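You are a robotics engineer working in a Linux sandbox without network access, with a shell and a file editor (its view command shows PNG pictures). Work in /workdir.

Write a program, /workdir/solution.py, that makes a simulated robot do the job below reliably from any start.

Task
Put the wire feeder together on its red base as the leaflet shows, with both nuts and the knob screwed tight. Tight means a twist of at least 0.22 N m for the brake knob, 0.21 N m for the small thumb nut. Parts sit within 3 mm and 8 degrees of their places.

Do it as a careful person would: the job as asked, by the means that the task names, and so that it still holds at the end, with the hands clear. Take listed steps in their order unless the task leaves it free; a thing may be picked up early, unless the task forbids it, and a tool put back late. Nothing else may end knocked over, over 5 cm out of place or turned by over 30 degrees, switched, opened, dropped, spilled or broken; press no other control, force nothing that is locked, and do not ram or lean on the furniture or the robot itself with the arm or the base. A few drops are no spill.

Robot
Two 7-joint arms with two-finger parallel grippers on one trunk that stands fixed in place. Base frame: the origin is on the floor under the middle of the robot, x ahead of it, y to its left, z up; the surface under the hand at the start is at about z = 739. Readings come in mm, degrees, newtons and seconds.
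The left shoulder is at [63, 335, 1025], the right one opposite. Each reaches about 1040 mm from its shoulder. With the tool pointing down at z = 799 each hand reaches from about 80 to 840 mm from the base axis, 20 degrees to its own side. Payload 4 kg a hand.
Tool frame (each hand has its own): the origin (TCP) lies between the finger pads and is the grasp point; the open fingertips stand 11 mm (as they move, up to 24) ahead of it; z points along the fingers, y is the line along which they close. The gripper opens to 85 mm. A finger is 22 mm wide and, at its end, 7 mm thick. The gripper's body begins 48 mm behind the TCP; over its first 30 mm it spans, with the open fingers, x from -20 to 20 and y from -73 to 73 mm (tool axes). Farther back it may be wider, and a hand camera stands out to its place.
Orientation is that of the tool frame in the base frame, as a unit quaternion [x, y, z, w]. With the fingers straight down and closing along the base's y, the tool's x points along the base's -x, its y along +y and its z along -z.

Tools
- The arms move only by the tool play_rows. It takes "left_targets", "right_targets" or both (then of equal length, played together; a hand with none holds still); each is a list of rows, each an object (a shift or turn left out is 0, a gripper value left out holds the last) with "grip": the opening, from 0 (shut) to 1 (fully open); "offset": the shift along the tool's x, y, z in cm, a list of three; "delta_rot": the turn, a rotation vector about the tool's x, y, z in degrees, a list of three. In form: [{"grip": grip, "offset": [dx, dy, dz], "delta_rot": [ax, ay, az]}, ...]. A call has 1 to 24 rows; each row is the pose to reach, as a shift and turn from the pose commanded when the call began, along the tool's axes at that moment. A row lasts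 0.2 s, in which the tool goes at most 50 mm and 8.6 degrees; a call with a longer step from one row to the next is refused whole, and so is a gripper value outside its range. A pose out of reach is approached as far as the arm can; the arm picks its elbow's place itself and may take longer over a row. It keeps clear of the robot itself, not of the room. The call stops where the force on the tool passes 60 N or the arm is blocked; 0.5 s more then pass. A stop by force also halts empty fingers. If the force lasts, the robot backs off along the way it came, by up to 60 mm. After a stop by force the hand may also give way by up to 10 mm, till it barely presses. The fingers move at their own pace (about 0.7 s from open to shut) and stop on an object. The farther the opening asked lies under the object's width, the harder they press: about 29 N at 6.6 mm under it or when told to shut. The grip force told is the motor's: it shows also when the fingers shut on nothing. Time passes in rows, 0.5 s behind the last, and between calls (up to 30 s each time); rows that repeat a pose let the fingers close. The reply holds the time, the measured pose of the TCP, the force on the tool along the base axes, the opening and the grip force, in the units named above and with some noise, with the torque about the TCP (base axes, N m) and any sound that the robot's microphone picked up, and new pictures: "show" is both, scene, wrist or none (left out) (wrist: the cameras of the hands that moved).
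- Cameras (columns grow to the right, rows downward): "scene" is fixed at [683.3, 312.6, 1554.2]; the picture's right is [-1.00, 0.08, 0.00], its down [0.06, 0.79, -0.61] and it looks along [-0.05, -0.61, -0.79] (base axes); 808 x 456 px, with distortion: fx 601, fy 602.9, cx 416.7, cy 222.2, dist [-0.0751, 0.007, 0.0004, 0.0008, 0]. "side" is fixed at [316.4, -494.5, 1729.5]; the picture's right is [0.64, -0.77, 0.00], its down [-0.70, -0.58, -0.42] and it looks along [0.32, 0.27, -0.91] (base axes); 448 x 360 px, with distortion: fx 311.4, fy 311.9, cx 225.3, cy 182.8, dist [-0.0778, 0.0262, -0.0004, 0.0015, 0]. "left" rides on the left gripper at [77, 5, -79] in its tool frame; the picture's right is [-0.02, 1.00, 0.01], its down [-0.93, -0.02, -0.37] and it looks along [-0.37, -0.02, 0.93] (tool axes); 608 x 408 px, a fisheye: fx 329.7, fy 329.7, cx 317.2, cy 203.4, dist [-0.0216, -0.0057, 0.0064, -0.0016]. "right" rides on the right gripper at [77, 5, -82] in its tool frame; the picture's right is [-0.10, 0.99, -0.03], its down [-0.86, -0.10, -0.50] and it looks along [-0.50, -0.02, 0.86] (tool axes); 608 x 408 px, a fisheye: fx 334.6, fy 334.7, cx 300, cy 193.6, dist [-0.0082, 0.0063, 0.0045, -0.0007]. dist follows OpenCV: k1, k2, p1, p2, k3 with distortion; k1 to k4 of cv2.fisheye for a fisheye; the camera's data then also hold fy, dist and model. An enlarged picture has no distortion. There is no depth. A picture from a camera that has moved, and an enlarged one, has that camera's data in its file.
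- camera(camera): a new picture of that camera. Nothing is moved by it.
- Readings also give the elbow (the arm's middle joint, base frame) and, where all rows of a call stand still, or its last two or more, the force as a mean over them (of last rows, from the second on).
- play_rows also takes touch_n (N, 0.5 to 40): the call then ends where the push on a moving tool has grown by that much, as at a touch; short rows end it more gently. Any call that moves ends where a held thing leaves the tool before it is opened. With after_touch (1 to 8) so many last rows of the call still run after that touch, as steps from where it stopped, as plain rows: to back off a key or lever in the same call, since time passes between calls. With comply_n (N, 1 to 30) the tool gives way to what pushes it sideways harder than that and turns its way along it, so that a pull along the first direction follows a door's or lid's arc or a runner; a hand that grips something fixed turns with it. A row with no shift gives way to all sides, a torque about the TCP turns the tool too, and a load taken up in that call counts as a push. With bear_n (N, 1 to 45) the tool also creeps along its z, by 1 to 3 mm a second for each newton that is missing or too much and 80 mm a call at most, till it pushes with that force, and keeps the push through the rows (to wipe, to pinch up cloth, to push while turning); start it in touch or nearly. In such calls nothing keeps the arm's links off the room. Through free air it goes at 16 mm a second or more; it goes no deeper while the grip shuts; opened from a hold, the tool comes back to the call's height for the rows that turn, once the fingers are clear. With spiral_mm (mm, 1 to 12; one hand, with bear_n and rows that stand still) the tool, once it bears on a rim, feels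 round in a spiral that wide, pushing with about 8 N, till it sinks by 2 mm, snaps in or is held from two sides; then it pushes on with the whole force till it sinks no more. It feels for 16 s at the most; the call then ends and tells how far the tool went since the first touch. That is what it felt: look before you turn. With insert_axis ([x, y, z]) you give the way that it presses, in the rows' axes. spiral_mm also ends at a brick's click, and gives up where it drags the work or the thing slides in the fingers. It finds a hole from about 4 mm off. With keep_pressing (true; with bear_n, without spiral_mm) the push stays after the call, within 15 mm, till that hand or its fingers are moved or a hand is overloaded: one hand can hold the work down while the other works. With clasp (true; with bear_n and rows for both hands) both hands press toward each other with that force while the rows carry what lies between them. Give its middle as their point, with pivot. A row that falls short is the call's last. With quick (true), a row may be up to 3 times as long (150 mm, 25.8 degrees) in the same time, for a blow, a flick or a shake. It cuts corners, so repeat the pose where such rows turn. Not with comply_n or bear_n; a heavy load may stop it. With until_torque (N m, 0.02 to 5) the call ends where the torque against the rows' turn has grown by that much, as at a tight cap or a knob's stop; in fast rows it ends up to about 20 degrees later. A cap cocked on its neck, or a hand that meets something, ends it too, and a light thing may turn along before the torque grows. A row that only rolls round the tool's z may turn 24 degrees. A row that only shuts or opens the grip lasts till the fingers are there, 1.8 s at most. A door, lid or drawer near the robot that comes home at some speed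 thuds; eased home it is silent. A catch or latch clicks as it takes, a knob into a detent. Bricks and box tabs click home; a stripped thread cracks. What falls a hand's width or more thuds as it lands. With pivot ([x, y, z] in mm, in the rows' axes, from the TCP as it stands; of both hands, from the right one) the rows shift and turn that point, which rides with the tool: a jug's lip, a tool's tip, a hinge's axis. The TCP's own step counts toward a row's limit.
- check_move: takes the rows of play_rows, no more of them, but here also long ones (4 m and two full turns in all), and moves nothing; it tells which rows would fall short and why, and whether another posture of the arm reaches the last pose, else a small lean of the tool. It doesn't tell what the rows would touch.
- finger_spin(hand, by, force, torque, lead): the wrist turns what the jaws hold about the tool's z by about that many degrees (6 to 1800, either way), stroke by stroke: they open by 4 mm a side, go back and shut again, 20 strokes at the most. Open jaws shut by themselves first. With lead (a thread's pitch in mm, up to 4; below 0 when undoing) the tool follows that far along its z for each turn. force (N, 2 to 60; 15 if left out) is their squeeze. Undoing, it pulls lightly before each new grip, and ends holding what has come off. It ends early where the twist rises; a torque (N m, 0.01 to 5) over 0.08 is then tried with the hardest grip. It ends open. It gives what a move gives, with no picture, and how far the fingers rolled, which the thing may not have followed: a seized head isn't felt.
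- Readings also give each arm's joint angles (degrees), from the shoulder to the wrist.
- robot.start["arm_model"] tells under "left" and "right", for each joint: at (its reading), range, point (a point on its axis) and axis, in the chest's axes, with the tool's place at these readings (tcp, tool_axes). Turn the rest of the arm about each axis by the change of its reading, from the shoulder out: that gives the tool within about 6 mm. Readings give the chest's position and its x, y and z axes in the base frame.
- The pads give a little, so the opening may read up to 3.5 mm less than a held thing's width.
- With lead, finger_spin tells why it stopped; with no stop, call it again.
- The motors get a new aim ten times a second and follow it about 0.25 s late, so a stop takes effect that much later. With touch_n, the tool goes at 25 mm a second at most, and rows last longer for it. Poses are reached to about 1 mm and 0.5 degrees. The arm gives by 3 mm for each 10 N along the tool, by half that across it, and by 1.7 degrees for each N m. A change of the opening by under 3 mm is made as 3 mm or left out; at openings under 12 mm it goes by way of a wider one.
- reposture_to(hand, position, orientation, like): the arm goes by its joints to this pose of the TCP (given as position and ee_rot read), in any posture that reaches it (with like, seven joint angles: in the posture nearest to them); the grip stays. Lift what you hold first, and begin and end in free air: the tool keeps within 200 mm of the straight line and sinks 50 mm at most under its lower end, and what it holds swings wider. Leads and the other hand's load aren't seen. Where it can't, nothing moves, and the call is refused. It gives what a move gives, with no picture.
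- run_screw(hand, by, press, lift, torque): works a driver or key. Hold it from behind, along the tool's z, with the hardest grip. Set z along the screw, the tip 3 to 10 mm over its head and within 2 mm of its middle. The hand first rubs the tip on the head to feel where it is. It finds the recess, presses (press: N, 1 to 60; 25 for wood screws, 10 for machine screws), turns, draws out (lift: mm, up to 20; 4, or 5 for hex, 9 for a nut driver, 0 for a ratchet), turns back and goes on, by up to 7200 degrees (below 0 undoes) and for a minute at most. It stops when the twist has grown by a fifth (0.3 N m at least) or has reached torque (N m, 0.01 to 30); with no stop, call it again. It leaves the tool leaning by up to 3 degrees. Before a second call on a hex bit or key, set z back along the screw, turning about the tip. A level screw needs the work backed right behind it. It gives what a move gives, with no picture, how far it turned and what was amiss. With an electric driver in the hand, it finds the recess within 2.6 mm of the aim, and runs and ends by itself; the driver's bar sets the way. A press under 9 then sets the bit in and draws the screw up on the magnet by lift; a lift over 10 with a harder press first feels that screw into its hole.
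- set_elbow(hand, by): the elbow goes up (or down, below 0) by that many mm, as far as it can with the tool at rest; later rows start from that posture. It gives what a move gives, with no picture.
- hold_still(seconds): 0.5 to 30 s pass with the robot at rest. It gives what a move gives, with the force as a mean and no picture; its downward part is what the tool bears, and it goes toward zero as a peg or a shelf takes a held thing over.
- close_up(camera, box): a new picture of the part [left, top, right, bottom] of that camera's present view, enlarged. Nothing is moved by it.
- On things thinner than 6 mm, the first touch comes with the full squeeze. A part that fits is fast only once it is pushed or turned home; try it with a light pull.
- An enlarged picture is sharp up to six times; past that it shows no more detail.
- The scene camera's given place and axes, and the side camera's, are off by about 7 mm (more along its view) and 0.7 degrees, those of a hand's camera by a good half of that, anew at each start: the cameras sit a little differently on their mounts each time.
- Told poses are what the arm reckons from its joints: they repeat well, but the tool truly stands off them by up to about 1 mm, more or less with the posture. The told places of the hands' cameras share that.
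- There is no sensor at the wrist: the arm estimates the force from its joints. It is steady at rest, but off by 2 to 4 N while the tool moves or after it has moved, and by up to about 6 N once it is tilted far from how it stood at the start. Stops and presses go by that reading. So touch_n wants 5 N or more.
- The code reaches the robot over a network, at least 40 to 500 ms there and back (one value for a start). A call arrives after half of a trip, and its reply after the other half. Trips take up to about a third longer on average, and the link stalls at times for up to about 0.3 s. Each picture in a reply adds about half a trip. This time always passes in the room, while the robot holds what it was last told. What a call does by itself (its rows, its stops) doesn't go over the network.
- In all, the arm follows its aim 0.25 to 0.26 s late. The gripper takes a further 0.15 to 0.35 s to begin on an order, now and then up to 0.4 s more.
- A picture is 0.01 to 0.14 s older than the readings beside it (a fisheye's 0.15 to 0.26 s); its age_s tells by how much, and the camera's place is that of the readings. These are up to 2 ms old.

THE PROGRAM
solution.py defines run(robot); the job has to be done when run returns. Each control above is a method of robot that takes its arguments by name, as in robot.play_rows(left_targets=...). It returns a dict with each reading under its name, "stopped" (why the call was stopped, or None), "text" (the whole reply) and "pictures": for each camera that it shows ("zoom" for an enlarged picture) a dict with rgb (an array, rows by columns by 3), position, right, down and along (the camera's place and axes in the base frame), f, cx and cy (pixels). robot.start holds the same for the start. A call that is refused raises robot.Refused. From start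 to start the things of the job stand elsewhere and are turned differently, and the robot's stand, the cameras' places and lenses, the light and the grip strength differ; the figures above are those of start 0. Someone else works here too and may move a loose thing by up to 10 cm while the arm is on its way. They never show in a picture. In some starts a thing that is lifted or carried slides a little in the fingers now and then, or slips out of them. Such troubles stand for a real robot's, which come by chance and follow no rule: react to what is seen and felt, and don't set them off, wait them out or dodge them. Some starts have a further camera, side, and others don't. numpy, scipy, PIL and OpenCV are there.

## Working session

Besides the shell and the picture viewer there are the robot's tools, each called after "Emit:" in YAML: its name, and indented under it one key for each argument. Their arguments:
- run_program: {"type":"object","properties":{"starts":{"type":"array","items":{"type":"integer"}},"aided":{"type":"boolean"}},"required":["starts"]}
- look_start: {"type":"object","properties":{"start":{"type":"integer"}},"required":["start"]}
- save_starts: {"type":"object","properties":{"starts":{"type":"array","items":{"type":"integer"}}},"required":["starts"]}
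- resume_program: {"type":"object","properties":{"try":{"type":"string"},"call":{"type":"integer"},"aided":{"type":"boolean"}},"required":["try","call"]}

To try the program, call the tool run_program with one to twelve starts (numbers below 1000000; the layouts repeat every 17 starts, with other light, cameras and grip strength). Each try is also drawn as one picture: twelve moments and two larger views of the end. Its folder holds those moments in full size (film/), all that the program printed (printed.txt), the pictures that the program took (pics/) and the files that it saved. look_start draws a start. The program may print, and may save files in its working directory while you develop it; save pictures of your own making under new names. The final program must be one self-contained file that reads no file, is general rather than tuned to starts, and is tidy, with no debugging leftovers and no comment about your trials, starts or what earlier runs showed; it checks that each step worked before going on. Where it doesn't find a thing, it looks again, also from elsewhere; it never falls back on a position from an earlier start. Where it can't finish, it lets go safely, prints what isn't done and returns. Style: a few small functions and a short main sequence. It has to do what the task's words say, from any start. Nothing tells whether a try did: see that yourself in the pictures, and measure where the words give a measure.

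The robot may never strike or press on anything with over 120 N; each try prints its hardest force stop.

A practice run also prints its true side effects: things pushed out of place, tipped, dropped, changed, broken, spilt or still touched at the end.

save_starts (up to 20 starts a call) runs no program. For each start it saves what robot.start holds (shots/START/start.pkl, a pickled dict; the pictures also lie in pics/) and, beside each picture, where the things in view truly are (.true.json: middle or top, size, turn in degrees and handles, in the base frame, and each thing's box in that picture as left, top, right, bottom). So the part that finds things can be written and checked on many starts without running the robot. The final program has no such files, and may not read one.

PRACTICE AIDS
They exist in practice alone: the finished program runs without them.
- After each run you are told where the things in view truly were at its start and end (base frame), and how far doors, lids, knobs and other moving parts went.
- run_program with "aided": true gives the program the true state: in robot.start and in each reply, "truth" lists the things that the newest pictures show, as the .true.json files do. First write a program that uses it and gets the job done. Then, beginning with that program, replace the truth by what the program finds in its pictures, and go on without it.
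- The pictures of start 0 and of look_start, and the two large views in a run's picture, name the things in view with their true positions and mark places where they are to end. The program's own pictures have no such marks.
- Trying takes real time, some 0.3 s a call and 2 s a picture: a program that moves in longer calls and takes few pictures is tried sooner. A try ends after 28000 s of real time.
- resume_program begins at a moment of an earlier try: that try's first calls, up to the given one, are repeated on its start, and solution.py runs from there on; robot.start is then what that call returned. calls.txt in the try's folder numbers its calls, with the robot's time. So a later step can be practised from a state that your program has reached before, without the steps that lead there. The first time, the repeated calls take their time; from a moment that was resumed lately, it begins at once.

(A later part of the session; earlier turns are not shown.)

```bash
cd /workdir && cat src/80_bench.py && cat src/90_planning.py
```

```text
# ---------------------------------------------------------------- the work bench

DETOURS = [(0, 1100), (110, 1100), (110, 800), (110, 700), (160, 620), (160, 520), (240, 620), (330, 500)]


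def lacks(parts, kind):
    return sum(part.kind is kind for part in parts) < len(kind.places)


def beside(parts, points):
    """The points that belong to none of these parts."""
    for part in parts:
        points = points[cKDTree(part.points).query(points)[0] > 12 + 0.15 * part.kind.half.max()]
    return points


class Bench:
    """What is known of the base, of the parts and of all that is in the way."""

    def __init__(self, hand):
        self.hand, self.base, self.clutter = hand, None, None
        self.loose, self.fitted, self.false_leads, self.hold = [], [], [], None

    @property
    def seated(self):
        return [Part(part.kind, self.base @ part.T) for part in self.fitted]

    @property
    def holding(self):
        return self.hold is not None and 4 < self.hand.width < self.hold.opening - 2

    def off_plate(self, points, margin=0):
        return (abs(moved(inv(self.base), points)[..., :2]) > PLATE[-1, :2] + margin).any(-1)

    def survey(self, variant=0):
        """Looks over the whole table, and notes the base, the upright parts and all else that stands there."""
        self.retire()
        if not self.hold:
            self.hand.grip(FULLY_OPEN)
        self.views = scan_table(self.hand, variant)
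        if self.base is None:
            self.base = calibrate(self.hand, find_base(self.views), self.views)
            self.table, self.scale = self.base[2, 3], norm(self.base[:3, 0])
            self.front = moved(self.base, PLATE)[:, 0].min()
            self.chart = Chart((*WORK_MIDDLE, self.table + 8), WORK_REACH, 1.5)
        else:
            self.base = find_base_again(self.views, self.base)
        self.note_parts()
        points = beside(self.loose, relief(self.views, self.table))
        points = points[self.off_plate(points, 8)]
        self.walls = walls_in(points, self.table, self.base)
        self.hand.wall = self.walls[0]
        self.others = standing(points[(points[:, :2] @ self.walls[:, :2].T + self.walls[:, 2] > 25).all(1)], self.table)

    def note_parts(self):
        """Notes the upright parts, and the places of edges that are neither theirs nor were there at first."""
        edges = norm(self.chart.edges(self.views), axis=0)
        self.loose = self.sightings(blurred(edges, 4) - (0 if self.clutter is None else self.clutter))
        rest = blurred(edges * ~self.chart.covered(self.loose + self.seated, self.views), 4)
        if self.clutter is None:
            self.clutter = 1.5 * cv2.dilate(rest, np.ones((5, 5))) + (edges == 0)
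        self.strangers = self.chart.peaks(rest - self.clutter, 0.05)

    def resting(self, kind, face, xy, level):
        part = Part(kind, pose((*xy, level), scale=self.scale) @ face)
        return Part(kind, lifted(part.T, level - part.bottom))

    def shapes(self, kind, face):
        """Scored shapes in the last survey that look like a part on that face."""
        for score, part in matches(self.views, self.resting(kind, face, WORK_MIDDLE, self.table), WORK_REACH, max(1, kind.half.max() / 30)):
            if self.off_plate(part.T[:3, 3]) and all(apart(part.T, T) > 15 for T in self.false_leads):
                yield score * colour_likeness(self.views, part) * 0.5 ** (apart(part.T, self.base) / 580) ** 6, part

    def sightings(self, novelty):
        """The likeliest upright parts, of each kind as many as are not yet on the base."""
        found, parts = [], []
        for kind in LEAFLET:
            for score, part in self.shapes(kind, np.eye(4)) if lacks(self.fitted, kind) else ():
                found.append((score if novelty.T[tuple(self.chart.cells(part.points).T)].max() > 0.04 else score / 2, part))
        for score, part in best_first(found):
            taken = any(other.encloses(part.T[:3, 3], (5, 5, 20)) for other in parts)
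            if score > 0.18 and lacks(self.fitted + parts, part.kind) and not taken:
                parts.append(part)
        return parts

    def hiding_places(self, kind, mishap):
        """Where a missing part may be, the likeliest first."""
        places = self.strangers + [(0.08, moved(self.base, (x, 0, 0))) for x in (-105, 0, 105)] + [(0.05, mishap)]
        places += [(score / 4, part.T[:3, 3]) for face in kind.faces for score, part in self.shapes(kind, face)
                   if not any(other.encloses(part.T[:3, 3], 12) for other in self.loose)]
        spots = []
        for _, place in best_first((weight - norm((place - mishap)[:2]) / 4000, place[:2]) for weight, place in places):
            if 280 < norm(place - self.hand.shoulder[:2]) < 1000 and place[0] > 250 and all(norm(place - spot) > 35 for spot in spots):
                spots.append(place)
        return [np.r_[spot, self.table] for spot in spots[:8]]

    def look_round(self, spot, margin):
        """Close views of a spot, from all sides that the hand can get to."""
        hand, obstacles = self.hand, self.obstacles()
        for side, tilt in itertools.product((-120, 120, 0, -220, 220), (15, 40, -10, 60, -30)):
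            T = hand.viewpoint(spot, 260, hand.outward(spot), tilt) @ pose((0, side, 0))
            if hand.posture(T) is not None and obstacles.room(T, hand_points(FULLY_OPEN)) > 10 and self.way_to(T):
                self.travel(T)
                yield hand.look(spot, margin)

    def search(self, kind, spot):
        """Scored poses of a part that may lie or lean in any way near a spot."""
        size = norm(kind.half)
        views = list(itertools.islice(self.look_round(spot + (0, 0, 20), 70 + size), 5))
        across, upward = np.arange(-65, 65, size / 11), np.arange(3, 90, size / 11)
        centres = spot + np.stack(np.meshgrid(across, across, upward), -1).reshape(-1, 3)
        centres = centres[(centres[:, 2] < self.table + size) | (self.obstacles().distances(centres, size) < size)]
        for part in self.loose + self.seated:
            centres = centres[~part.encloses(centres, 0)]
        return [(support + 0.1 * colour_likeness(views, part) - 0.2 / len(views), part)
                for support, part in (locate(views, kind, centres, self.scale) if len(views) > 1 else ())
                if part.bottom > self.table - 4 and not any(other.encloses(part.T[:3, 3], 0) for other in self.loose + self.seated)]

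    def hunt(self, kind, mishap):
        """Seeks a part that the survey lacks, since it may have fallen over or onto something."""
        merit, part = 0.77, None
        for spot in self.hiding_places(kind, mishap):
            merit, part = best_first([(merit, part)] + self.search(kind, spot))[0]
            if merit > 0.85:
                break
        if part:
            self.loose.append(part)
            self.others = beside([part], self.others)

    def inspect(self, part):
        """Takes a close look at a loose part and puts its pose right; True if it lay about as expected."""
        kind, view = part.kind, self.hand.look(part.points, 28)
        guesses = [part] + [self.resting(kind, face, part.T[:2, 3], part.bottom) for face in kind.faces[int(part.upright):]]
        fits = [(best_fit(view, guess), guess is part or guess.upright) for guess in guesses]
        merit, seen = best_first((support + 0.1 * likely, fit) for (support, fit), likely in fits)[0]
        if merit < 0.6 or view.shows(view.pixels(seen.points)).mean() < 0.3:
            self.false_leads.append(part.T)
            raise Setback(f"the {kind.name} is not where it was seen")
        expected = apart(seen.T, part.T) < 6 and abs(seen.way_up) == abs(part.way_up)
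        part.T = seen.T if kind.holes else band_up(view, seen)
        self.front = min(self.front, part.T[0, 3])
        return expected

    def check_base(self, seat):
        """Finds the base anew from where the hand is; False if it is not where it was."""
        view = self.hand.look(moved(self.base, (*seat[:2, 3], PLATE_TOP)), 150)
        for part in self.seated + ([Part(self.hold.load.kind, view.tool @ self.hold.load.T)] if self.hold else []):
            view.hide(part.T, part.kind.points, 1.5)
        base, support = fit_outlines([view], BASE_OUTLINES, lambda x: nudged(self.base, (x[0], x[1], 0), (0, 0, x[2])),
                                     (2, 2, 1), (16, 8, 4, 3))
        if support[0] > 0.45:
            self.base = base
        return support[0] > 0.45

    def obstacles(self, without=None):
        parts = [part.points for part in self.loose + self.seated if part is not without]
        return Obstacles(np.concatenate([self.others, moved(self.base, BASE_POINTS)] + parts), self.walls, self.table)

    def retire(self):
        if self.base is None:
            self.hand.park()
        else:
            self.travel(self.hand.rest)

    def way_to(self, goal):
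        """The poses of the most direct way on which the hand and its load clear everything; None if there is none."""
        hand, obstacles = self.hand, self.obstacles()
        shape = np.concatenate([hand_points(round(hand.width))] + ([self.hold.load.points] if self.hold else []))
        least = min(obstacles.room(hand.aim, shape), obstacles.room(goal, shape))
        needed = least - np.clip(least / 2, 0.5, 2)
        for straighten, (height, reach) in itertools.product((0, 0.5, 1), DETOURS):
            way, joints = [hand.aim], hand.joints
            for T in [hand.drawn_back(end, self.table + height, reach, straighten) for end in (hand.aim, goal)] + [goal]:
                if np.allclose(T, way[-1]):
                    continue
                leg = hand.route(joints, T, lambda at: obstacles.room(at, shape) > needed)
                if leg is None:
                    break
                way, joints = way + leg, hand.posture(T)
            else:
                return way[1:]
        return None

    def travel(self, goal, opening=None):
        """Takes the hand to about `goal`."""
        hand = self.hand
        if opening is not None and abs(opening - hand.width) > 2:
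            hand.grip(opening)
        way = [] if apart(hand.aim, goal) < 6 and abs(hand.aim - goal)[:3, :3].max() < 0.06 else self.way_to(goal)
        if way is None:
            raise Setback("there is no free way for the hand")
        for T in way:
            hand.swing_to(T)


# ---------------------------------------------------------------- choosing a grip

HOVER = 50.0
TILTS = (0, 10, -10, 20, -20, 28, 35, -35, 42, 48, -42, 55, 60, 64)


@dataclass
class Leeway:
    """What is allowed in a grip."""
    tilts: tuple = TILTS
    offsets: tuple = (0,)   # how far beside the middle of the pads the part lies
    skews: tuple = (0,)     # how far the shutting fingers turn a part with flat sides
    plays: tuple = (14, 8)  # how much wider than the part they come down
    high: bool = False      # whether they may take it near its top
    room: float = 2.5       # the least free space round the hand


STRAIGHT, TILTED = Leeway(TILTS[:1]), Leeway()
MAKESHIFT = Leeway(skews=tuple(range(-40, 41, 8)), high=True, room=1.2)
CRAMPED = Leeway(TILTS[:5], (0, -4, 4, -7.5, 7.5), skews=(0, -12, 12, -24, 24), plays=(8, 4), high=True, room=0.8)


@dataclass
class Hold:
    """A way to take a part. `load` is the part in the tool's frame once the fingers are shut.

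    With no width, the part is only pressed on and drawn along.
    """
    T: np.ndarray
    opening: float
    width: float
    load: Part

    def tool(self, part_pose):
        return part_pose @ inv(self.load.T)

    @property
    def landing_tilt(self):
        """The tool's tilt that sets the part down on a face, as near upright as the wrist allows."""
        axis = self.load.T[:3, 0 if abs(self.load.T[1, 2]) > 0.7 else 2]
        tilts = wrapped(bearing((-axis[2], axis[0])) + np.array([0, 90, -90, 180]))
        return next(tilt for tilt in tilts if min(TILTS) - 1 < tilt < max(TILTS) + 1)

    @property
    def lands_way_up(self):
        return round((tool_pose((0, 0, 0), 0, self.landing_tilt) @ self.load.T)[2, 2])

    def leaves_room(self, part, obstacles):
        """Whether the shutting fingers take nothing else, and keep the part off its neighbours."""
        if obstacles.any_within(self.T, (-12, -self.opening / 2, -48), (12, self.opening / 2, fingertip(self.width))):
            return False
        before, after = (obstacles.distances(points, 5).min() for points in (part.points, moved(self.T, self.load.points)))
        return after > before - 0.5


def room_at(hand, obstacles, T, opening):
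    """The free space for the hand as it comes straight down to T; it counts as scant where that was tried in vain."""
    ends, shape = (T, lifted(T, HOVER)), hand_points(round(opening))
    if not hand.can_glide(ends) or obstacles.room(T, shape[::7]) < 0:
        return -math.inf
    tried = any(apart(T, other) < 15 and norm(way_between(T, other)[1]) < 35 for other in hand.tried)
    return min(3 if tried else AMPLE, *(obstacles.room(end, shape) for end in ends))


def grips(hand, part, leeway):
    """All grips on a part with what speaks against each, the plainest first."""
    kind, sides = part.kind, [(bearing(n) + 90, -math.degrees(math.asin(n[2]))) for n in part.normals if abs(n[2]) < 0.65]
    depth = kind.half[2] * norm(part.T[:3, 2]) - kind.toe if part.way_up == 1 else 2
    depths = [depth]
    if leeway.high and part.way_up == 1:
        depths = {min(depth, kind.half[2] - 3, most) for most in (7 - kind.half[2], depth)}
    ends = (0, -45, 45) if kind.half[0] > 60 and leeway.high else (0,)
    skews = [0] if kind.round and part.way_up else leeway.skews
    options = np.array([(*side, *rest) for side, *rest in
                        itertools.product(sides, leeway.tilts, depths, ends, leeway.offsets, skews, leeway.plays)])
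    rides_up = (options[:, 6] != 0) & (22 * abs(np.sin(np.radians(options[:, 2]))) > part.top - part.bottom - 4)
    options = options[~rides_up]
    flaws = abs(wrapped(options - (hand.outward(part.T[:, 3]), 0, 0, depth, 0, 0, 0, 14))) / (60, 8, 15, 8, 30, 4, 8, 2.5)
    return sorted(zip(flaws.sum(1) + flaws[:, 0] * flaws[:, 2], options.tolist()))


def hold_by(part, heading, bank, tilt, depth, end, offset, skew, play):
    points = part.points
    square = tool_pose(moved(part.T, (end, 0, 0)), heading) @ pose(turn=(bank, 0, 0)) @ pose((offset, 0, depth))
    shut, turned = (square @ pose(turn=(0, 0, turn)) for turn in (skew, skew / 2))
    between, width = moved(inv(shut), points), np.ptp(points @ square[:3, 1])
    height = square[2, 3] - points[:, 2].min()
    corner = np.sign(tilt) * np.clip(11 - (height - 1.5) / max(abs(math.sin(math.radians(tilt))), 1e-6), 0, 11)
    lean = pose(turn=(0, tilt, 0)) @ pose((corner, 0, -fingertip(width)))
    opening = 2 * abs(between[abs(between[:, 0]) < 14, 1]).max() + play
    return Hold(shut @ lean, opening, width, Part(part.kind, inv(shut @ lean) @ turned @ inv(square) @ part.T))


def holds(hand, obstacles, part, leeway, righting=0):
    """The ways to grip a part by which it can be turned so many quarters toward upright, the best first."""
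    found = []
    for flaws, grip in grips(hand, part, leeway):
        while found and found[-1][0] >= AMPLE - flaws:
            yield found.pop()[1]
        hold = hold_by(part, *grip)
        if hold.opening > FULLY_OPEN or hold.lands_way_up < part.way_up + righting:
            continue
        room = room_at(hand, obstacles, hold.T, hold.opening)
        if room >= leeway.room and hold.leaves_room(part, obstacles):
            found = sorted(found + [(room - flaws, hold)], key=lambda item: item[0])
    yield from (hold for _, hold in reversed(found))


def over_base(bench, kind):
    """How far over its seat a part clears everything on the base."""
    return (82 - kind.seat) * bench.scale


def seating(bench, hold, seat):
    """Of the turns in which the part fits its seat, the best for the hand; None if it can manage none."""
    hand, kind, obstacles, found = bench.hand, hold.load.kind, bench.obstacles(), []
    turns = (0,) if kind.holes else (0, 180)
    if kind.round:
        turns = bearing(bench.base[:, 0]) - bearing(hold.tool(bench.base @ seat)[:, 0]) + np.arange(0, 360, 15)
    for turn in turns:
        T = hold.tool(bench.base @ seat @ pose(turn=(0, 0, turn)))
        if hand.posture(T) is not None and hand.posture(lifted(T, over_base(bench, kind))) is not None:
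            room, roll = obstacles.room(T, hand_points(round(hold.width + 4))), hand.posture(T)[6]
            found.append((-abs(roll - STROKE / 2) if kind.turns else min(room, 6) - abs(roll) / 120, turn))
    return seat @ pose(turn=(0, 0, max(found)[1])) if found else None


def direct_hold(bench, obstacles, part, seat):
    upright = holds(bench.hand, obstacles, part, STRAIGHT) if part.upright else []
    return next((hold for hold in itertools.islice(upright, 8) if seating(bench, hold, seat) is not None), None)


def free_spots(bench, obstacles, hold):
    """A few roomy places on the table for a held part, well within reach and not far out of its way."""
    spots = block(np.arange(max(bench.front, 400), 750, 10), np.arange(-650, 200, 10), [bench.table + 10])
    spots = spots[abs(norm(spots[:, :2] - bench.hand.shoulder[:2], axis=1) - 560) < 120]
    spots = spots[bench.off_plate(spots) & (norm(spots - hold.T[:3, 3], axis=1) > 45)]
    detour = norm(spots - hold.T[:3, 3], axis=1) + norm(spots - bench.base[:3, 3], axis=1)
    room = obstacles.distances(spots, hold.load.kind.half.max() + 55) - 0.05 * detour
    for _ in range(10):
        best = spots[room.argmax()]
        room[norm(spots - best, axis=1) < 60] = -math.inf
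        yield best[:2]


def set_downs(bench, obstacles, hold):
    """Poses in which a held part can be set down."""
    shape = np.concatenate([hold.load.points, finger_blocks(hold.width)[0] + (0, 0, 1)])
    for turn, spot in itertools.product((0, -20, 20, -45, 45, -80, 80, -120, 120), free_spots(bench, obstacles, hold)):
        T = tool_pose((0, 0, 0), bench.hand.outward(spot) + turn, hold.landing_tilt)
        T = nudged(T, (*(spot - (T @ hold.load.T)[:2, 3]), bench.table + 0.3 - moved(T, shape)[:, 2].min()))
        placed = Part(hold.load.kind, T @ hold.load.T)
        if room_at(bench.hand, obstacles, T, hold.opening) > 8 and obstacles.distances(placed.points, 30).min() > 20:
            yield placed


def turn_over(bench, obstacles, part):
    """A hold, and a pose to set the part down in, that turn it a quarter toward upright; None if there are none."""
    for hold in itertools.islice(holds(bench.hand, obstacles, part, TILTED, righting=1), 6 * (part.way_up < 1)):
        for placed in set_downs(bench, obstacles, hold):
            return hold, placed
    return None


def presses(hand, obstacles, part):
    """Tool poses with the shut fingertips on top of a part, the best first."""
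    crown, found = part.points[part.points[:, 2] > part.top - 1], []
    middle = crown.mean(0)
    for turn, tilt, side in itertools.product(range(-150, 151, 15), (0, 15, 28, 42), block((0, -1, 1), (0, -1, 1), [0])):
        square = tool_pose(middle, hand.outward(middle) + turn)
        aim = moved(square, 20 * side)
        aside = (0.55 if tilt else 0.85) * (crown[norm(crown - aim, axis=1).argmin()] - middle) * side.any()
        T = nudged(square, aside) @ pose(turn=(0, tilt, 0)) @ pose((11 * np.sign(tilt), 0, -fingertip(0)))
        if (room := room_at(hand, obstacles, T, 0)) > 0:
            found.append((room - tilt / 15 - abs(turn) / 60 - norm(side), T))
    return [T for _, T in best_first(found)]


def slide_ways(bench, obstacles, part):
    """Straight shifts along which a part touches nothing, first those that end in the open and within reach."""
    things, points, found = obstacles.tree.data, part.points[::3] * (1, 1, 0), []
    level = Obstacles(things[(things[:, 2] > part.T[2, 3] - 2) & (things[:, 2] < part.top + 20)] * (1, 1, 0), obstacles.walls, 0)
    least = level.distances(points, 4).min() - 1
    for way in lathe((1, 0)):
        for length in range(3, 183, 3):
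            place, gap = part.T[:3, 3] + length * way, level.distances(points + length * way, 45).min()
            if gap < max(least, 0.3) or bench.off_plate(place) != bench.off_plate(part.T[:3, 3]) or place[0] < bench.front:
                break
            if length % 12 == 0:
                found.append((gap - 0.2 * length - 0.7 * max(0, norm((place - bench.hand.shoulder)[:2]) - 690), length * way))
    return [shift for _, shift in best_first(found)]


def slides(bench, obstacles, part, room):
    """Ways to draw a part along by its top, each with the pose in which it ends."""
    hand, starts, tried = bench.hand, presses(bench.hand, obstacles, part)[:20], []
    for shift in slide_ways(bench, obstacles, part) if starts else ():
        if all(norm(shift - other) > 0.3 * norm(shift) for other in tried):
            tried.append(shift)
            for T in starts:
                way = [nudged(T, share * shift) for share in np.linspace(1, 0, 16)]
                if hand.can_glide(way) and all(room_at(hand, obstacles, at, 0) > room for at in way):
                    yield Hold(T, 30, 0, Part(part.kind, inv(T) @ part.T)), Part(part.kind, nudged(part.T, shift))
                    break


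def slide_out(bench, obstacles, part, leeway, legs=2):
    """The first of at most so many slides after which a part can be gripped; None if there is none."""
    moves = list(slides(bench, obstacles, part, leeway.room))
    longest = sorted(moves, key=lambda move: -apart(move[1].T, part.T))[:8 * (legs > 1)]
    enough = (move for move in moves[:12] if next(holds(bench.hand, obstacles, move[1], TILTED), None))
    leading_on = (move for move in longest if slide_out(bench, obstacles, move[1], leeway, legs - 1))
    return next(itertools.chain(enough, leading_on), None)


def relay(bench, obstacles, part, seat, leeway):
    """A hold, and a pose to set the part down in for a better one; None if there are none."""
    for hold in itertools.islice(holds(bench.hand, obstacles, part, leeway), 6):
        for placed in set_downs(bench, obstacles, hold):
            if direct_hold(bench, obstacles, placed, seat) or turn_over(bench, obstacles, placed):
                return hold, placed
    return None


def next_move(bench, part, seat):
    """How to take the part, and where to set it down for a better grip (None if it can go straight to its seat)."""
    obstacles = bench.obstacles(without=part)
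    if hold := direct_hold(bench, obstacles, part, seat):
        return hold, None
    broad = part.upright and part.kind.half[0] > 17
    move = (turn_over(bench, obstacles, part) or relay(bench, obstacles, part, seat, TILTED)
            or broad and slide_out(bench, obstacles, part, TILTED) or relay(bench, obstacles, part, seat, MAKESHIFT)
            or relay(bench, obstacles, part, seat, CRAMPED) or slide_out(bench, obstacles, part, CRAMPED))
    if move is None:
        bench.false_leads.append(part.T)
        raise Setback(f"the hand cannot get at the {part.kind.name}")
    return move
```

```bash
cd /workdir && cat src/20_kit.py src/70_parts.py src/40_hand.py; cat dev/dbg.py; cat dev/lg.py; cat dev/off.py
```

```text
# ---------------------------------------------------------------- the kit

TABLE_GUESS = 739.0
PLATE_TOP = 10.0
GREEN_BAND = 12.0
PLATE = block((-137.2, 137.2), (-44.65, 44.65), (2.8, 9.8))
PINS = [(-2.7 + 20 * i, -11.5 if i % 2 else 11.5) for i in range(5)]
POSTS = [(-14.7, -22.0), (89.3, -22.0)]
SOCKETS = [(-46.7, 0.0), (121.3, 0.0)]
SPINDLE = [(-94.65, 0.0)]
SOCKET_WALLS = [block((x - 9.3, x + 9.3), (-12.3, 12.3), (9.8, 19.8)) for x, _ in SOCKETS]
TIPS = [lathe((radius, z), at=at) for places, radius, z in
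        ((POSTS, 6.05, 33.35), (PINS, 2.1, 32.35), (POSTS, 2, 53.4), (SPINDLE, 3, 72.6)) for at in places]
BASE_OUTLINES = [(PLATE, 1)] + [(solid, -1) for solid in SOCKET_WALLS] + [(solid, 0) for solid in TIPS]
BASE_POINTS = np.concatenate(
    [filled(solid, 4) for solid in [PLATE] + SOCKET_WALLS]
    + [lathe(*((radius, z) for z in range(top, 10, -3)), at=at)[::6]
       for places, radius, top in ((PINS, 3, 32), (POSTS, 6, 33), (POSTS, 3, 53), (SPINDLE, 5, 72)) for at in places])


@dataclass(eq=False)
class Kind:
    """One step of the leaflet. A part's frame lies at its middle, with z up as it is to sit."""
    name: str
    size: tuple
    bevel: float
    bore: float          # the radius of its holes
    colour: tuple        # warmth, greenness and brightness against the table
    places: list         # where it goes on the base
    seat: float          # the height of its underside there
    mouth: float         # the height at which its pin or socket begins
    toe: float           # how far over its underside the fingertips take it
    holes: tuple = ((0, 0),)
    collar: float = 0.0  # the height of a narrow collar under it
    ride: float = 2.5    # how far over its seat it may stop when lowered
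    turns: int = 0       # how often it is then turned round
    pitch: float = 0.0
    twist: float = 0.0   # what makes it tight, in N m

    def __post_init__(self):
        self.half = x, y, z = np.array(self.size) / 2
        self.round = x == y
        under = self.collar - z
        collar = [lathe((1.68 * self.bore, 0.2 - z)), lathe((x - self.bevel, under))] if self.collar else []
        if self.round:
            body = [lathe((x - self.bevel, under), (x, under + self.bevel), (x, z - self.bevel), (x - self.bevel, z))]
            self.points = lathe(*((x, level) for level in np.linspace(-z, z, 6)), (0.6 * x, z))
            self.normals = np.r_[lathe((1, 0)), [(0, 0, 1), (0, 0, -1)]]
        else:
            corners = block((-x, x), (-y, y), (-z, z))
            body = [corners - self.bevel * np.sign(corners) * cut for cut in 1 - np.eye(3)]
            self.points, self.normals = filled(corners, 3), np.r_[np.eye(3), -np.eye(3)]
        rims = [lathe((self.bore, level), at=at) for at in self.holes for level in (z - 0.9, 0.9 - z)]
        self.outlines = [(solid, 0) for solid in [np.concatenate(body)] + rims + collar]
        sides = [] if x > 3 * z else [(0, 90, 0)] if self.round else [(0, 90, 0), (90, 0, 0)]
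        self.faces = [pose(turn=turn) for turn in [(0, 0, 0)] + sides + [(180, 0, 0)] * bool(collar)]


@dataclass(eq=False)
class Part:
    kind: Kind
    T: np.ndarray

    @property
    def way_up(self):
        """1 when upright, 0 on its side, -1 upside down."""
        return round(self.T[2, 2])

    @property
    def upright(self):
        return unit(self.T[:3, 2])[2] > 0.9999

    @property
    def points(self):
        return moved(self.T, self.kind.points)

    @property
    def normals(self):
        return unit(self.kind.normals @ self.T[:3, :3].T)

    @property
    def bottom(self):
        return self.points[:, 2].min()

    @property
    def top(self):
        return self.points[:, 2].max()

    @property
    def period(self):
        """The turn about the upright after which it looks the same; 0 if it does so after any."""
        if self.way_up:
            return 0 if self.kind.round else 360 if self.kind.holes else 180
        return 360 if self.kind.collar else 180

    def encloses(self, points, margin):
        return (abs(moved(inv(self.T), points)) < self.kind.half + margin).all(-1)


LEAFLET = [
    Kind("brass bush", (14, 14, 10), 0.35, 3.4, (0.8, 0.2, -0.15), PINS, seat=10, mouth=32.4, toe=2),
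    Kind("roller", (22, 22, 12), 0.8, 3.4, (-1.0, 0, 0.15), PINS, seat=20, mouth=32.4, toe=4.5),
    Kind("wire guide", (12, 18, 34), 0.6, 0, (0, 0, 0.4), SOCKETS, seat=10, mouth=20, toe=17, holes=()),
    Kind("cover", (131, 55, 8), 0, 3.7, (0.9, 0.12, -0.1), [(37.3, -4)], seat=33, mouth=53.4, toe=0.5, holes=((-52, -18), (52, -18))),
    Kind("thumb nut", (26, 26, 14), 1.0, 3.35, (0, 0, 0), POSTS, seat=41, mouth=53.4, toe=5, collar=4, ride=8.7, turns=8, pitch=1.0, twist=0.21),
    Kind("cork ring", (44, 44, 9), 0.7, 5.5, (0.7, 0.12, 0.05), SPINDLE, seat=10, mouth=72.6, toe=2),
    Kind("spool", (52, 52, 30), 0, 5.5, (0, 0, 0.4), SPINDLE, seat=19, mouth=72.6, toe=2),
    Kind("pressure ring", (36, 36, 9), 0.7, 5.5, (0, 0, 0.1), SPINDLE, seat=49, mouth=72.6, toe=2, ride=6, turns=1),
    Kind("brake knob", (34, 34, 14), 1.0, 4.35, (0, 0, -0.85), SPINDLE, seat=58, mouth=72.6, toe=5, collar=4, ride=11, turns=9, pitch=1.25, twist=0.22),
]


# ---------------------------------------------------------------- finding the parts

def agreement(chart, edges, part, eye):
    """For each cell of the chart, how well the edges suit the part's outlines if the eye sees its middle there."""
    solids = [solid for solid, _ in part.kind.outlines if not turned_away(part.T, solid, eye)]
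    shadows = [(chart.cast(moved(part.T, solid), eye) - chart.cast(part.T[:3, 3], eye))[:, :2] / chart.cell for solid in solids]
    reach, weights, stencil = int(abs(shadows[0]).max()) + 4, [1.0] + [0.35] * (len(solids) - 1), 0
    for weight, shadow in zip(weights, shadows):
        image = np.zeros((8 * reach + 4,) * 2, np.float32)
        cv2.fillConvexPoly(image, cv2.convexHull((4 * (shadow + reach) + 2).astype(np.int32)), 1.0)
        outline = edge_directions(cv2.resize(image, None, fx=0.25, fy=0.25, interpolation=cv2.INTER_AREA))
        stencil = stencil + weight / sum(weights) * outline / norm(outline, axis=0).sum()
    return sum(cv2.filter2D(layer, -1, kernel) for layer, kernel in zip(edges, stencil))


def hues(views, points):
    """The warmth, greenness and brightness at these points against the table's, as logarithms."""
    shown = [view for view in views if view.shows(view.pixels(points)).mean() > 0.5] or views
    red, green, blue = np.log(np.median([view.tones(points) for view in shown], 0)).T
    return np.c_[red - blue, green - (red + blue) / 2, np.max([red, green, blue], 0).clip(max=0.4)]


def colour_likeness(views, part):
    """Near 1 if the colour is right and no leaves grow from the thing, as from a hub of the other kit."""
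    face = moved(part.T, 0.72 * part.kind.points)
    if part.upright:
        face[:, 2] = part.top
    miss = (np.median(hues(views, face), 0) - part.kind.colour) / (0.25 + 0.35 * abs(part.kind.colour[0]), 0.3, 0.6)
    leaves = hues(views, part.T[:3, 3] + lathe((24, 0)))[:, 1] > 0.4
    return math.exp(-(miss ** 4).sum()) * (not (leaves & np.roll(leaves, 24)).any())


def matches(views, sample, reach, cell):
    """Scored sightings of the sample's shape within `reach` of it, on the same face and level; the best first."""
    kind, middle = sample.kind, sample.T[:3, 3]
    chart = Chart((*middle[:2], middle[2] if kind.round and not sample.way_up else sample.top - 0.5), reach, cell)
    edges, eye = chart.edges(views), views[0].eye if len(views) == 1 else middle + (0, 0, 1e6)
    best, turns = np.zeros((2, *chart.size), np.float32)
    for turn in np.arange(0, sample.period or 1, math.degrees(2.2 * cell / kind.half.max())):
        score = agreement(chart, edges, Part(kind, nudged(sample.T, turn=(0, 0, turn))), eye)
        turns[score > best], best = turn, np.maximum(best, score)
    return [(score, Part(kind, nudged(sample.T, at - chart.cast(middle, eye), (0, 0, turns.T[tuple(chart.cells(at))]))))
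            for score, at in chart.peaks(best, 0.15)]


def best_fit(view, guess):
    """How well a close view bears out that a part lies about as guessed, and its pose put right."""
    size, found = guess.kind.half.max(), []
    near = [part for _, part in matches([view], guess, 1.5 * size + 25, max(0.4, size / 50)) if apart(part.T, guess.T) < 14]
    for part, turn in itertools.product([guess] + near[:3], range(0, guess.period or 1, 180)):
        T, support = fit_outlines([view], part.kind.outlines, lambda x: nudged(part.T, (*x[:2], 0), (0, 0, turn + x[2])),
                                  (2, 2, 3), (16, 10, 6, 4))
        found.append((support.mean(), Part(part.kind, T)))
    return best_first(found)[0]


def locate(views, kind, centres, scale):
    """Scored poses of a part that may lie or lean in any way, with its middle at one of the centres."""
    middle, size, random = np.median(centres, 0), norm(kind.half), np.random.default_rng(0)
    chart, rough = Chart(middle, 100 + size, size / 18), []
    sights = [(view.eye, chart.edges([view]), chart.cells(chart.cast(centres, view.eye)) @ (1, chart.size[0])) for view in views]
    for face, spread in itertools.product(kind.faces, (1, 12, 25)):
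        for turn in np.arange(0, Part(kind, face).period or 4 * spread, 3):
            part = Part(kind, pose(middle, (0, 0, turn), scale) @ pose(turn=(*random.normal(0, spread, 2), 0)) @ face)
            scores = sum(agreement(chart, edges, part, eye).take(cells) for eye, edges, cells in sights)
            rough.append((scores.max(), nudged(part.T, centres[scores.argmax()] - middle)))
    for _, guess in best_first(rough)[:24]:
        T, support = fit_outlines(views, kind.outlines, lambda x: nudged(guess, x[:3], x[3:]),
                                  (5, 5, 5, 15, 15, 15), (round(6 + size / 4), 8, 5, 3))
        yield support.mean(), Part(kind, T)


def band_up(view, guide):
    """The pose of a wire guide with its z toward the end that has the green band."""
    girth = guide.kind.points[abs(guide.kind.points[:, 2]) < 1]
    facing = girth[np.argsort(norm(moved(guide.T, girth) - view.eye, axis=1))[:5]]
    heights = np.outer((1, -1), GREEN_BAND + np.arange(-3, 4)).ravel()
    greenest = max(heights, key=lambda z: np.median(hues([view], moved(guide.T, facing + (0, 0, z)))[:, 1]))
    return guide.T @ pose(turn=(180 * (greenest < 0), 0, 0))


# ---------------------------------------------------------------- the arms

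UPPER_ARM, FOREARM, WRIST_TO_TCP = 420.8, 314.4, 309.5
FULLY_OPEN = 85.0
ELBOW_ROOM = 150.0


def fingertip(width):
    """How far ahead of the TCP the fingertips are at this opening."""
    return math.sqrt(57.5 ** 2 - (min(width, FULLY_OPEN) / 2 - 5.5) ** 2) - 33.1


def finger_blocks(width):
    w, tip = width / 2, fingertip(width)
    link = block((-14, 14), (w, w + 31), (-68 - w / 2, tip - 38))
    link[2::4, 1] = 66
    one = [block((-11, 11), (w, w + 7), (tip - 38, tip)), block((-8, 8), (w + 7, w + 13), (tip - 38, tip - 6)),
           link, block((-14, 14), (40, 66), (-90, -68 - w / 2)), block((-20, 20), (0, 40), (-90, -48))]
    return one + [solid * (1, -1, 1) for solid in one]


@functools.cache
def hand_points(width):
    """Points all over the fingers, the gripper's body, its cameras and the wrist."""
    boxes = [block((-54, -32), (-20, 20), (-119, -81)), block((38, 100), (-19, 19), (-120, -78)), block((38, 76), (-47, 47), (-168, -133))]
    body = lathe(*((38 if z > -200 else 43 if z > -250 else 52, z) for z in range(-340, -89, 10)))[::2]
    return np.concatenate([body] + [filled(solid, np.interp(solid[:, 2].mean(), (-70, 0), (10, 3.5))) for solid in finger_blocks(width) + boxes])


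class Hand:
    def __init__(self, robot, side):
        self.robot, self.side, self.sign = robot, side, 1 if side == "left" else -1
        self.shoulder = np.array([60.0, 330.0 * self.sign, robot.start["chest position"][2]])
        self.senses, self.wall = np.array([-self.sign, 1] + [self.sign, 1] * 2 + [self.sign]), np.array([0, 0, math.inf])
        self.note(robot.start)
        self.aim, self.tried = self.T, []
        place = (330, 520, 1100) if side == "left" else (380, -230, 1100)
        self.rest = tool_pose(place, self.outward(place))
        self.lens = robot.start["pictures"][side]
        self.mount = inv(self.T) @ camera_pose(self.lens)
        self.correction, self.doubt, self.tint = np.eye(4), 7.0, np.ones(3)

    def note(self, reply):
        self.T = pose(reply[self.side + "_position"])
        self.T[:3, :3] = Rotation.from_quat(reply[self.side + "_ee_rot"]).as_matrix()
        self.width, self.joints = reply[self.side + "_width"], np.array(reply[self.side + "_joint angles"])
        self.stopped = reply["stopped"]

    def posture(self, T):
        """The joint angles for a tool pose, with the elbow up or leaning in from the wall; None if it is out of reach."""
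        arm = moved(T, (0, 0, -WRIST_TO_TCP)) - self.shoulder
        span = norm(arm)
        if not 360 < span < 726:
            return None
        spread = math.acos((UPPER_ARM ** 2 + span ** 2 - FOREARM ** 2) / (2 * UPPER_ARM * span))
        elbow = math.degrees(math.acos((span ** 2 - UPPER_ARM ** 2 - FOREARM ** 2) / (2 * UPPER_ARM * FOREARM)))
        upper = pose(self.shoulder, (0, 0, bearing(arm))) @ pose(turn=(0, math.degrees(math.acos(arm[2] / span) - spread), 0))
        lack = ELBOW_ROOM - self.wall @ (*moved(upper, (0, 0, UPPER_ARM))[:2], 1)
        if lack > 0:
            lean = math.asin(min(lack / (UPPER_ARM * math.sin(spread)), 0.9))
            upper = nudged(upper, turn=self.sign * math.degrees(lean) * arm / span)
        wrist = roll_bend_roll(inv(upper @ pose(turn=(0, elbow, 0))) @ T @ pose(turn=(0, 0, 180)))
        joints = np.array([*roll_bend_roll(upper), elbow, *wrist])
        return joints * self.senses if (abs(joints) <= (90, 120, 90, 140, 90, 110, 150)).all() else None

    def can_glide(self, poses):
        """Whether the arm goes straight through these poses without swinging its wrist, and so its elbow, round."""
        postures = [self.posture(T) for T in poses]
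        return all(joints is not None for joints in postures) and np.ptp(postures, axis=0)[4] < 25

    def tool_at(self, joints):
        a, b, c, d, e, f, g = joints * self.senses
        T = pose(self.shoulder)
        for roll, bend, length in ((a, b, UPPER_ARM), (c, d, FOREARM), (e, f, WRIST_TO_TCP)):
            T = T @ pose(turn=(0, 0, roll)) @ pose(turn=(0, bend, 0)) @ pose((0, 0, length))
        return T @ pose(turn=(0, 0, g + 180))

    def outward(self, point):
        return bearing(np.asarray(point)[:2] - self.shoulder[:2])

    def drawn_back(self, T, z, reach, straighten):
        """The pose raised to at least z, brought within `reach` of the shoulder and rid of a share of its tilt."""
        arm, tilt = T[:2, 3] - self.shoulder[:2], np.degrees(np.cross(T[:3, 2], (0, 0, 1)))
        return nudged(T, (*(unit(arm) * min(0, reach - norm(arm))), max(0, z - T[2, 3])), -straighten * tilt)
< truncated lines 278-342 >
...aises the elbow again once it has sagged toward the wall, as it does when the tool is rolled to and fro."""
        if self.joints[2] < -20:
            self.note(self.robot.set_elbow(hand=self.side, by=150))

    def grip(self, width):
        """Opens or shuts the fingers; a part that turns between them may end the first call early."""
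        for _ in range(2):
            self.play([{"grip": min(float(width) / FULLY_OPEN, 1.0)}])
            if not self.stopped:
                break

    def look(self, points, margin):
        """An enlarged picture of these points and a margin round them, taken once the arm is at rest."""
        self.note(self.robot.hold_still(seconds=0.5))
        p = moved(inv(self.T @ self.mount @ self.correction), np.atleast_2d(points))
        size, f = np.array(self.lens["rgb"].shape[1::-1]), self.lens["f"]
        uv = (self.lens["cx"], self.lens["cy"]) + f * unit(p[:, :2]) * np.arccos(unit(p)[:, 2:])
        middle = np.clip((uv.min(0) + uv.max(0)) / 2, 20, size - 20)
        half = np.min([np.ptp(uv, axis=0) / 2 + f * math.atan2(margin, norm(p.mean(0))), middle, size - middle], 0)
        box = np.r_[middle - half, middle + half].astype(int).tolist()
        return View(self, self.robot.close_up(camera=self.side, box=box)["pictures"]["zoom"])

    def viewpoint(self, target, distance, heading, tilt):
        """The tool pose that has the target this far from the camera, in the part of its view free of fingers."""
        T = tool_pose(target, heading, tilt)
        return T @ pose(-self.mount[:3, 3] - distance * unit(np.array([-0.22, 0, 1])))




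# ================= DEBUG WRAPPERS (development only)
import time as _time, traceback as _tb, pickle as _pk
np.set_printoptions(suppress=True, linewidth=220, precision=2)
_S = {"n": 0, "t": 0, "log": None, "truth": None, "sup": None}
def _log(*a):
    if _S["log"] is None: _S["log"] = open("log.txt", "w")
    print(f"c{_S['n']} z{len(_LOOKS) - 1}", *" ".join(map(str, a)).replace("[ ", "[").split(" "), file=_S["log"], flush=True) if "Traceback" in str(a) else print(f"c{_S['n']} z{len(_LOOKS) - 1}", " ".join(" ".join(map(str, a)).split()).replace("[ ", "[").replace(" ]", "]"), file=_S["log"], flush=True)
def _rv(T): return Rotation.from_matrix(T[:3, :3] / norm(T[:3, 0])).as_rotvec(degrees=True)
class _Robot:
    def __init__(s, r): s._r = r; s.start = r.start; s.Refused = r.Refused
    def __getattr__(s, name):
        f = getattr(s._r, name)
        def g(**k):
            try: rep = f(**k)
            except s.Refused as e:
                _log("REFUSED", name, str(e)[:300], _S["rep"]["right_joint angles"], np.array(k.get("like", [])), np.array(k.get("position", []))); raise
            _S["n"] += 1; _S["t"] = rep.get("time", _S["t"]); _S["rep"] = {**_S.get("rep", {}), **rep}
            if rep.get("truth"): _S["truth"] = rep["truth"]
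            if rep.get("stopped"): _log("   stop:", name, str(rep["stopped"]).split(";")[0][:160], np.array(rep["right_position"]), np.array(rep["right_wrist_force"]), "w", rep["right_width"])
            for line in rep["text"].splitlines():
                if "sound" in line.lower() or "heard" in line.lower(): _log("   SOUND", line[:160])
            b = _S.get("bench")
            if b is not None and hasattr(b, "walls") and "right_elbow" in rep:
                d = b.walls[0] @ (*rep["right_elbow"][:2], 1)
                _S["least"] = min(_S.get("least", 999), d)
                if d < _S.get("elbow", 115) - 5: _S["elbow"] = d; _log("   ELBOW near wall", round(d), rep["right_elbow"], rep["right_joint angles"])
            return rep
        return g
def _safe(f, *a):
    try: return f and f(*a)
    except Exception as e: _log("hook error", repr(e))
def _wrap(owner, name, after=None, before=None):
    f = owner[name] if isinstance(owner, dict) else getattr(owner, name)
    def g(*a, **k):
        pre = _safe(before, *a); r = f(*a, **k)
        try:
            if after: after(r, pre, *a)
        except Exception as e: _log("hook error", name, repr(e))
        return r
    owner.__setitem__(name, g) if isinstance(owner, dict) else setattr(owner, name, g)
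_G = globals()
_wrap(_G, "fit_outlines", lambda r, p, *a, **k: (_S.__setitem__("sup", r[1]), _S.setdefault("sups", []).append(r[1])))
_wrap(Bench, "__init__", lambda r, p, b, *a: _S.__setitem__("bench", b))
_wrap(Bench, "survey", lambda r, p, b, *a: _log("survey base", b.base[:3, 3], round(bearing(b.base[:, 0]), 2), round(b.scale, 4), "parts",
      " ".join(f"{q.kind.name.split()[-1]}({q.T[0,3]:.0f},{q.T[1,3]:.0f}){'' if q.way_up == 1 else '!'}{'' if q.bottom < b.table + 2 else f'^{q.bottom - b.table:.0f}'}" for q in sorted(b.loose, key=lambda q: LEAFLET.index(q.kind)))))
def _pre_inspect(b, q): _S["sups"] = []; return q.T.copy()
_wrap(Bench, "inspect", lambda r, p, b, q: _log("  inspect", q.T[:2, 3], "moved", (q.T - p)[:2, 3], "up", q.way_up, "sup", *sorted(_S["sups"], key=lambda s: -s.mean())[:1], r), _pre_inspect)
_wrap(Bench, "check_base", lambda r, p, b, *a: _log("  base d", (b.base - p)[:2, 3], round(bearing(b.base[:, 0]) - bearing(p[:, 0]), 2), "sup", _S["sup"], r), lambda b, *a: b.base.copy())
_wrap(_G, "check_load", lambda r, p, b: _log("  load d", (b.hold.load.T - p)[:3, 3], _rv(b.hold.load.T @ inv(p)), "sup", _S["sup"], "w", round(b.hand.width - b.hold.width, 1), r), lambda b: b.hold.load.T.copy())
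_wrap(_G, "take", None, lambda b, q, h: _log("  take tilt", round(math.degrees(math.asin(h.T[2, 0]))), "bank", round(math.degrees(math.asin(h.T[2, 1]))), "open", round(h.opening - h.width, 1), "q", b.hand.posture(h.T).round()))
_wrap(_G, "slide", None, lambda h, q, hold, g: _log("  SLIDE", (g.T - q.T)[:2, 3], "tilt", round(math.degrees(math.asin(hold.T[2, 0])))))
_wrap(_G, "set_down", None, lambda b, q: _log("  set_down", q.T[:3, 3], q.way_up))
_wrap(_G, "put_on", lambda r, p, b, *a: _log("  put_on: over seat", round(b.hand.T[2, 3] - r, 2)))
_wrap(_G, "regrip", None, lambda b, *a: _log("    stroke", _S["rep"]["right_ft_torque"][2], "z", round(b.hand.T[2, 3], 1), "F", _S["rep"]["right_wrist_force"], "w", b.hand.width, _S["rep"]["right_gripper_force"], "q", b.hand.joints))
_wrap(_G, "tighten", lambda r, p, *a: _log("  screwed", r, "calls", _S["n"] - p, "grip", _S["rep"]["right_gripper_force"]), lambda *a: _S["n"])
_wrap(_G, "fit_outlines", lambda r, p, *a, **k: _S.__setitem__("fitT", r[0]))
_wrap(_G, "sits", lambda r, p, b, k, seat: _log("  height", np.round(_S["fitT"][2, 3] - (b.base @ seat)[2, 3], 2), "sup", _S["sup"], r))
_wrap(_G, "fit_part", None, lambda b, k, pl: _log(k.name.upper(), pl))
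def _pre_hunt(b, k, m): _S["hunt"] = LEAFLET.index(k); _save_state(b, k, None); _log("hunt", k.name, "strangers", *(f"{w:.2f}({p[0]:.0f},{p[1]:.0f})" for w, p in b.strangers[:4]))
_wrap(Bench, "hunt", None, _pre_hunt)
def _searched(r, n, b, k, spot):
    m, q = (best_first(r) or [(0, None)])[0]
    _log("  search", spot[:2].round(), len(_LOOKS) - n, "views:", *((round(m, 2), q.T[:2, 3].round(), "up", round(q.bottom - b.table, 1), "lean", round(math.degrees(math.acos(unit(q.T[:3, 2])[2])))) if q else ()))
_wrap(Bench, "search", _searched, lambda *a: len(_LOOKS))
_Sinit = Setback.__init__
Setback.__init__ = lambda s, m: (_log("SETBACK", m, *_S.get("sups", [])[-2:]), _Sinit(s, m))[1]
def _near(p, r=12):
    t = _S["rep"].get("truth") or []; t = t["things"] if isinstance(t, dict) else t
    return [x for x in t if norm(np.array(x["centre"]) - p) < r and x["name"] != "feeder base"]
def _true_load(r, p, b):
    for x in _near(moved(b.hand.T, p[:3, 3]), 15): _log(".true load", moved(inv(b.hand.T), x["centre"]) - p[:3, 3], "tilt", x["tilt"])
_wrap(_G, "check_load", _true_load, lambda b: b.hold.load.T.copy())
_LOOKS = []
def _glide(r, p, h, T, *a, **k):
    import sys
    _log(".glide", sys._getframe(2).f_code.co_name, "off", (h.T - T)[:3, 3], "rot", _rv(h.T @ inv(T)), "F", _S["rep"]["right_wrist_force"], "q3", h.joints[2])
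_wrap(Hand, "glide_to", _glide)
def _save_state(b, k, pl):
    pk = lambda L: [(LEAFLET.index(q.kind), q.T) for q in L]
    d = dict(b.__dict__, loose=pk(b.loose), fitted=pk(b.fitted), hold=None, views=None, chart=None, clutter=None if b.clutter is None else np.float16(b.clutter[::2, ::2]), hand={a: v for a, v in b.hand.__dict__.items() if a != "robot"})
    if b.base is not None: d["others"] = b.others.astype(np.float32); _pk.dump(d, open(f"state{_S['n']}.pkl", "wb"))
_wrap(_G, "fit_part", None, _save_state)
def _note_look(v, p, h, *a):
    import sys
    f = sys._getframe(2); b = _S["bench"]; L = f.f_locals
    pk = lambda q: (LEAFLET.index(q.kind), q.T.copy()) if q is not None else None
    _LOOKS.append(dict(why=f.f_code.co_name, call=_S["n"], width=h.width, correction=h.correction, tint=h.tint, doubt=h.doubt, base=b.base, part=pk(L.get("part")), spot=L.get("spot"), hunt=_S.get("hunt"), loose=[pk(q) for q in b.loose], seat=L.get("seat"),
                       load=pk(b.hold.load) if b.hold else None, fitted=[pk(q) for q in b.fitted], truth=_S["rep"].get("truth")))
_wrap(Hand, "look", _note_look)
_run = run
def run(robot):
    t0 = _time.process_time()
    _pk.dump(robot.start, open("start.pkl", "wb"))
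    try: _run(_Robot(robot))
    except Exception: _log("CRASH", _tb.format_exc()); print(_tb.format_exc()[-300:])
    b = _S.get("bench")
    if b is not None and b.base is not None: _pk.dump((b.base, b.hand.correction), open("cal.pkl", "wb"))
    _pk.dump(_LOOKS, open("looks.pkl", "wb"))
    _log("END cpu", round(_time.process_time() - t0), "fitted", len(b.fitted) if b else None)
    print("fitted", len(b.fitted), "calls", _S["n"], "time", _S["t"], "elbow", round(_S.get("least", 0)))
# notable lines of logs
import sys,glob,re
num=lambda s:[float(x) for x in re.findall(r'-?\d+\.?\d*',s)]
for d in sorted(sum((glob.glob('/workdir/runs/'+a) for a in sys.argv[1:]),[]),key=lambda d:(d.split('_start')[0],int(d.split('start')[1]))):
    print('==',d.split('/')[-1]); head=''
    for l in open(d+'/log.txt'):
        l=l.rstrip(); w=l.split(' ',2)[-1]; B=[num(x) for x in re.findall(r'\[([^\]]*)\]',w)]
        if re.match(r'[A-Z ]+ \(',w): head=w.split(' (')[0].split()[-1]; continue
        ok=False
        if w.startswith('inspect'): ok='up 1' in w and w.endswith('True') and max(sum(b)/len(b) for b in B[2:])>0.66
        if w.startswith('take'): ok=abs(num(w)[0])<45
        if w.startswith('base d'): ok=max(map(abs,B[0]))<1.6 and B[1][0]>0.7
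        if w.startswith('load d'): ok=max(map(abs,B[0]+B[1]))<1.5 and B[2][0]>0.55
        if w.startswith('height'): ok=abs(num(w)[0])<2.2 and max(B[-1])>0.55
        if w.startswith('put_on'): ok=abs(num(w)[0])<1 or head in('NUT','KNOB')
        if w.startswith(('stroke','set_down','survey','.')): ok=True
        if w.startswith('stop') and head in('NUT','KNOB') and ('changed by as much' in w or 'torque grew' in w or 'sank' in w): ok=True
        if not re.match(r'c\d+ z',l): ok=not re.match(r'\w*(Error|Refused|Stop)',l)
        if not ok: print(' ',head,l.replace('the force on the tool changed by as much as was asked','TOUCH').replace('play_rows stopped in ','').replace(' (right hand)','').replace('; the commanded pose is now the measured one','').replace('it sank and bears again, or is held from two sides','SANK')[:150])
import sys,glob,json,pickle,time; sys.path.insert(0,'/workdir/dev')
from sol import *; from mont import mont; from truth import truth
from PIL import Image
np.set_printoptions(suppress=True,linewidth=220,precision=2)
def pic(f):
    c=json.load(open(f[:-4]+'.json')); c['rgb']=np.array(Image.open(f).convert('RGB')); return c
class Fake:
    def __init__(s,n): s.start=pickle.load(open(f'/workdir/shots/{n}/start.pkl','rb'))
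def bgr(a): return np.clip(a,0,255).astype(np.uint8)[...,::-1].copy()
def draw(v,T,solids,im=None,col=(255,255,0)):
    im=bgr(v.rgb*(0.6+0.4*v.clear[...,None])) if im is None else im
    for s in [s for s in solids if not turned_away(T,s,v.eye)]:
        for p in v.pixels(moved(T,v.outline(T,s)[0])): cv2.circle(im,(int(p[0]+.5),int(p[1]+.5)),1,col,-1)
    return im
def small(im,k): return cv2.resize(im,None,fx=k,fy=k,interpolation=cv2.INTER_AREA)
class Run:
    def __init__(s,d):
        s.d=d; s.start=pickle.load(open(d+'/start.pkl','rb')); s.hand=Hand(s,'right'); s.files=sorted(glob.glob(d+'/pics/*zoom*.png'))
    def views(s,a=0,b=None): return [View(s.hand,pic(f)) for f in s.files[a:b]]
def rv(T): return Rotation.from_matrix(T[:3,:3]/norm(T[:3,0])).as_rotvec(degrees=True)
def load(s):
    r=Run(f'/workdir/data/{s}'); V=r.views(); base,r.hand.correction=pickle.load(open(r.d+'/cal.pkl','rb')); r.hand.doubt=0.7
    t=np.median([v.rgb[::8,::8] for v in V[14:19]],(0,1,2)); r.hand.tint=t/t.max()
    return r.hand,base,V
import sol,os
def bench_of(s,fresh=False):
    hand,base,V=load(s); b=Bench(hand); f=f'/workdir/data/bench{s}.pkl'
    if fresh or not os.path.exists(f):
        sol.scan_table=lambda *a:V[:14]; sol.find_base=lambda *a:0; sol.calibrate=lambda *a:base
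        hand.park=lambda:0; hand.grip=lambda w:0
        b.survey(); d=dict(b.__dict__); d.pop('hand'); d.pop('views'); d['loose']=[(LEAFLET.index(p.kind),p.T) for p in b.loose]; pickle.dump(d,open(f,'wb'))
    b.__dict__.update(pickle.load(open(f,'rb'))); b.loose=[Part(LEAFLET[i],T) for i,T in b.loose]; hand.wall=b.walls[0]
    return b
def looks(d,why=None):
    r=Run(d); L=pickle.load(open(d+'/looks.pkl','rb')); out=[]
    files=sorted(r.files,key=lambda f:int(os.path.basename(f).split('_')[0]))
    for i,(l,f) in enumerate(zip(L,files)):
        if why is None or l['why']==why or (not isinstance(why,str) and i in why):
            h=Hand(r,'right'); h.width,h.correction,h.tint,h.doubt=l['width'],l['correction'],l['tint'],l['doubt']
            mk=lambda q:Part(LEAFLET[q[0]],q[1].copy()) if q else None
            l=dict(l,i=i,view=View(h,pic(f)),hand=h,part=mk(l['part']),load=mk(l['load']),fitted=[mk(q) for q in l['fitted']],file=f); yield l
def surveys(d):
    """lists of look dicts, one per survey; all with the calibrated camera"""
    d=glob.glob('/workdir/runs/'+d.replace('s','_start'))[0]; L=pickle.load(open(d+'/looks.pkl','rb')); G=[]
    for i,l in enumerate(L):
        if l['why']=='scan_table':
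            if i==0 or L[i-1]['why']!='scan_table' or len(G[-1])==14: G.append([])
            G[-1].append(i)
    for g in G:
        LL=list(looks(d,g))
        for l in LL: l['hand'].correction,l['hand'].tint=L[-1]['correction'],L[-1]['tint']; l['base']=l['base'] if l['base'] is not None else L[19]['base']
        yield LL
def state(d,call):
    """the bench as saved last before this call"""
    f=max((f for f in glob.glob(d+'/state*.pkl') if int(f.split('state')[-1][:-4])<=call),key=lambda f:int(f.split('state')[-1][:-4])); S=pickle.load(open(f,'rb'))
    h=Hand.__new__(Hand); h.__dict__.update(S.pop('hand')); b=Bench(h); b.__dict__.update(S); b.loose,b.fitted=([Part(LEAFLET[i],T) for i,T in L] for L in (b.loose,b.fitted)); h.wall=b.walls[0]; h.senses=np.array([1,1,-1,1,-1,1,-1]); return b
```

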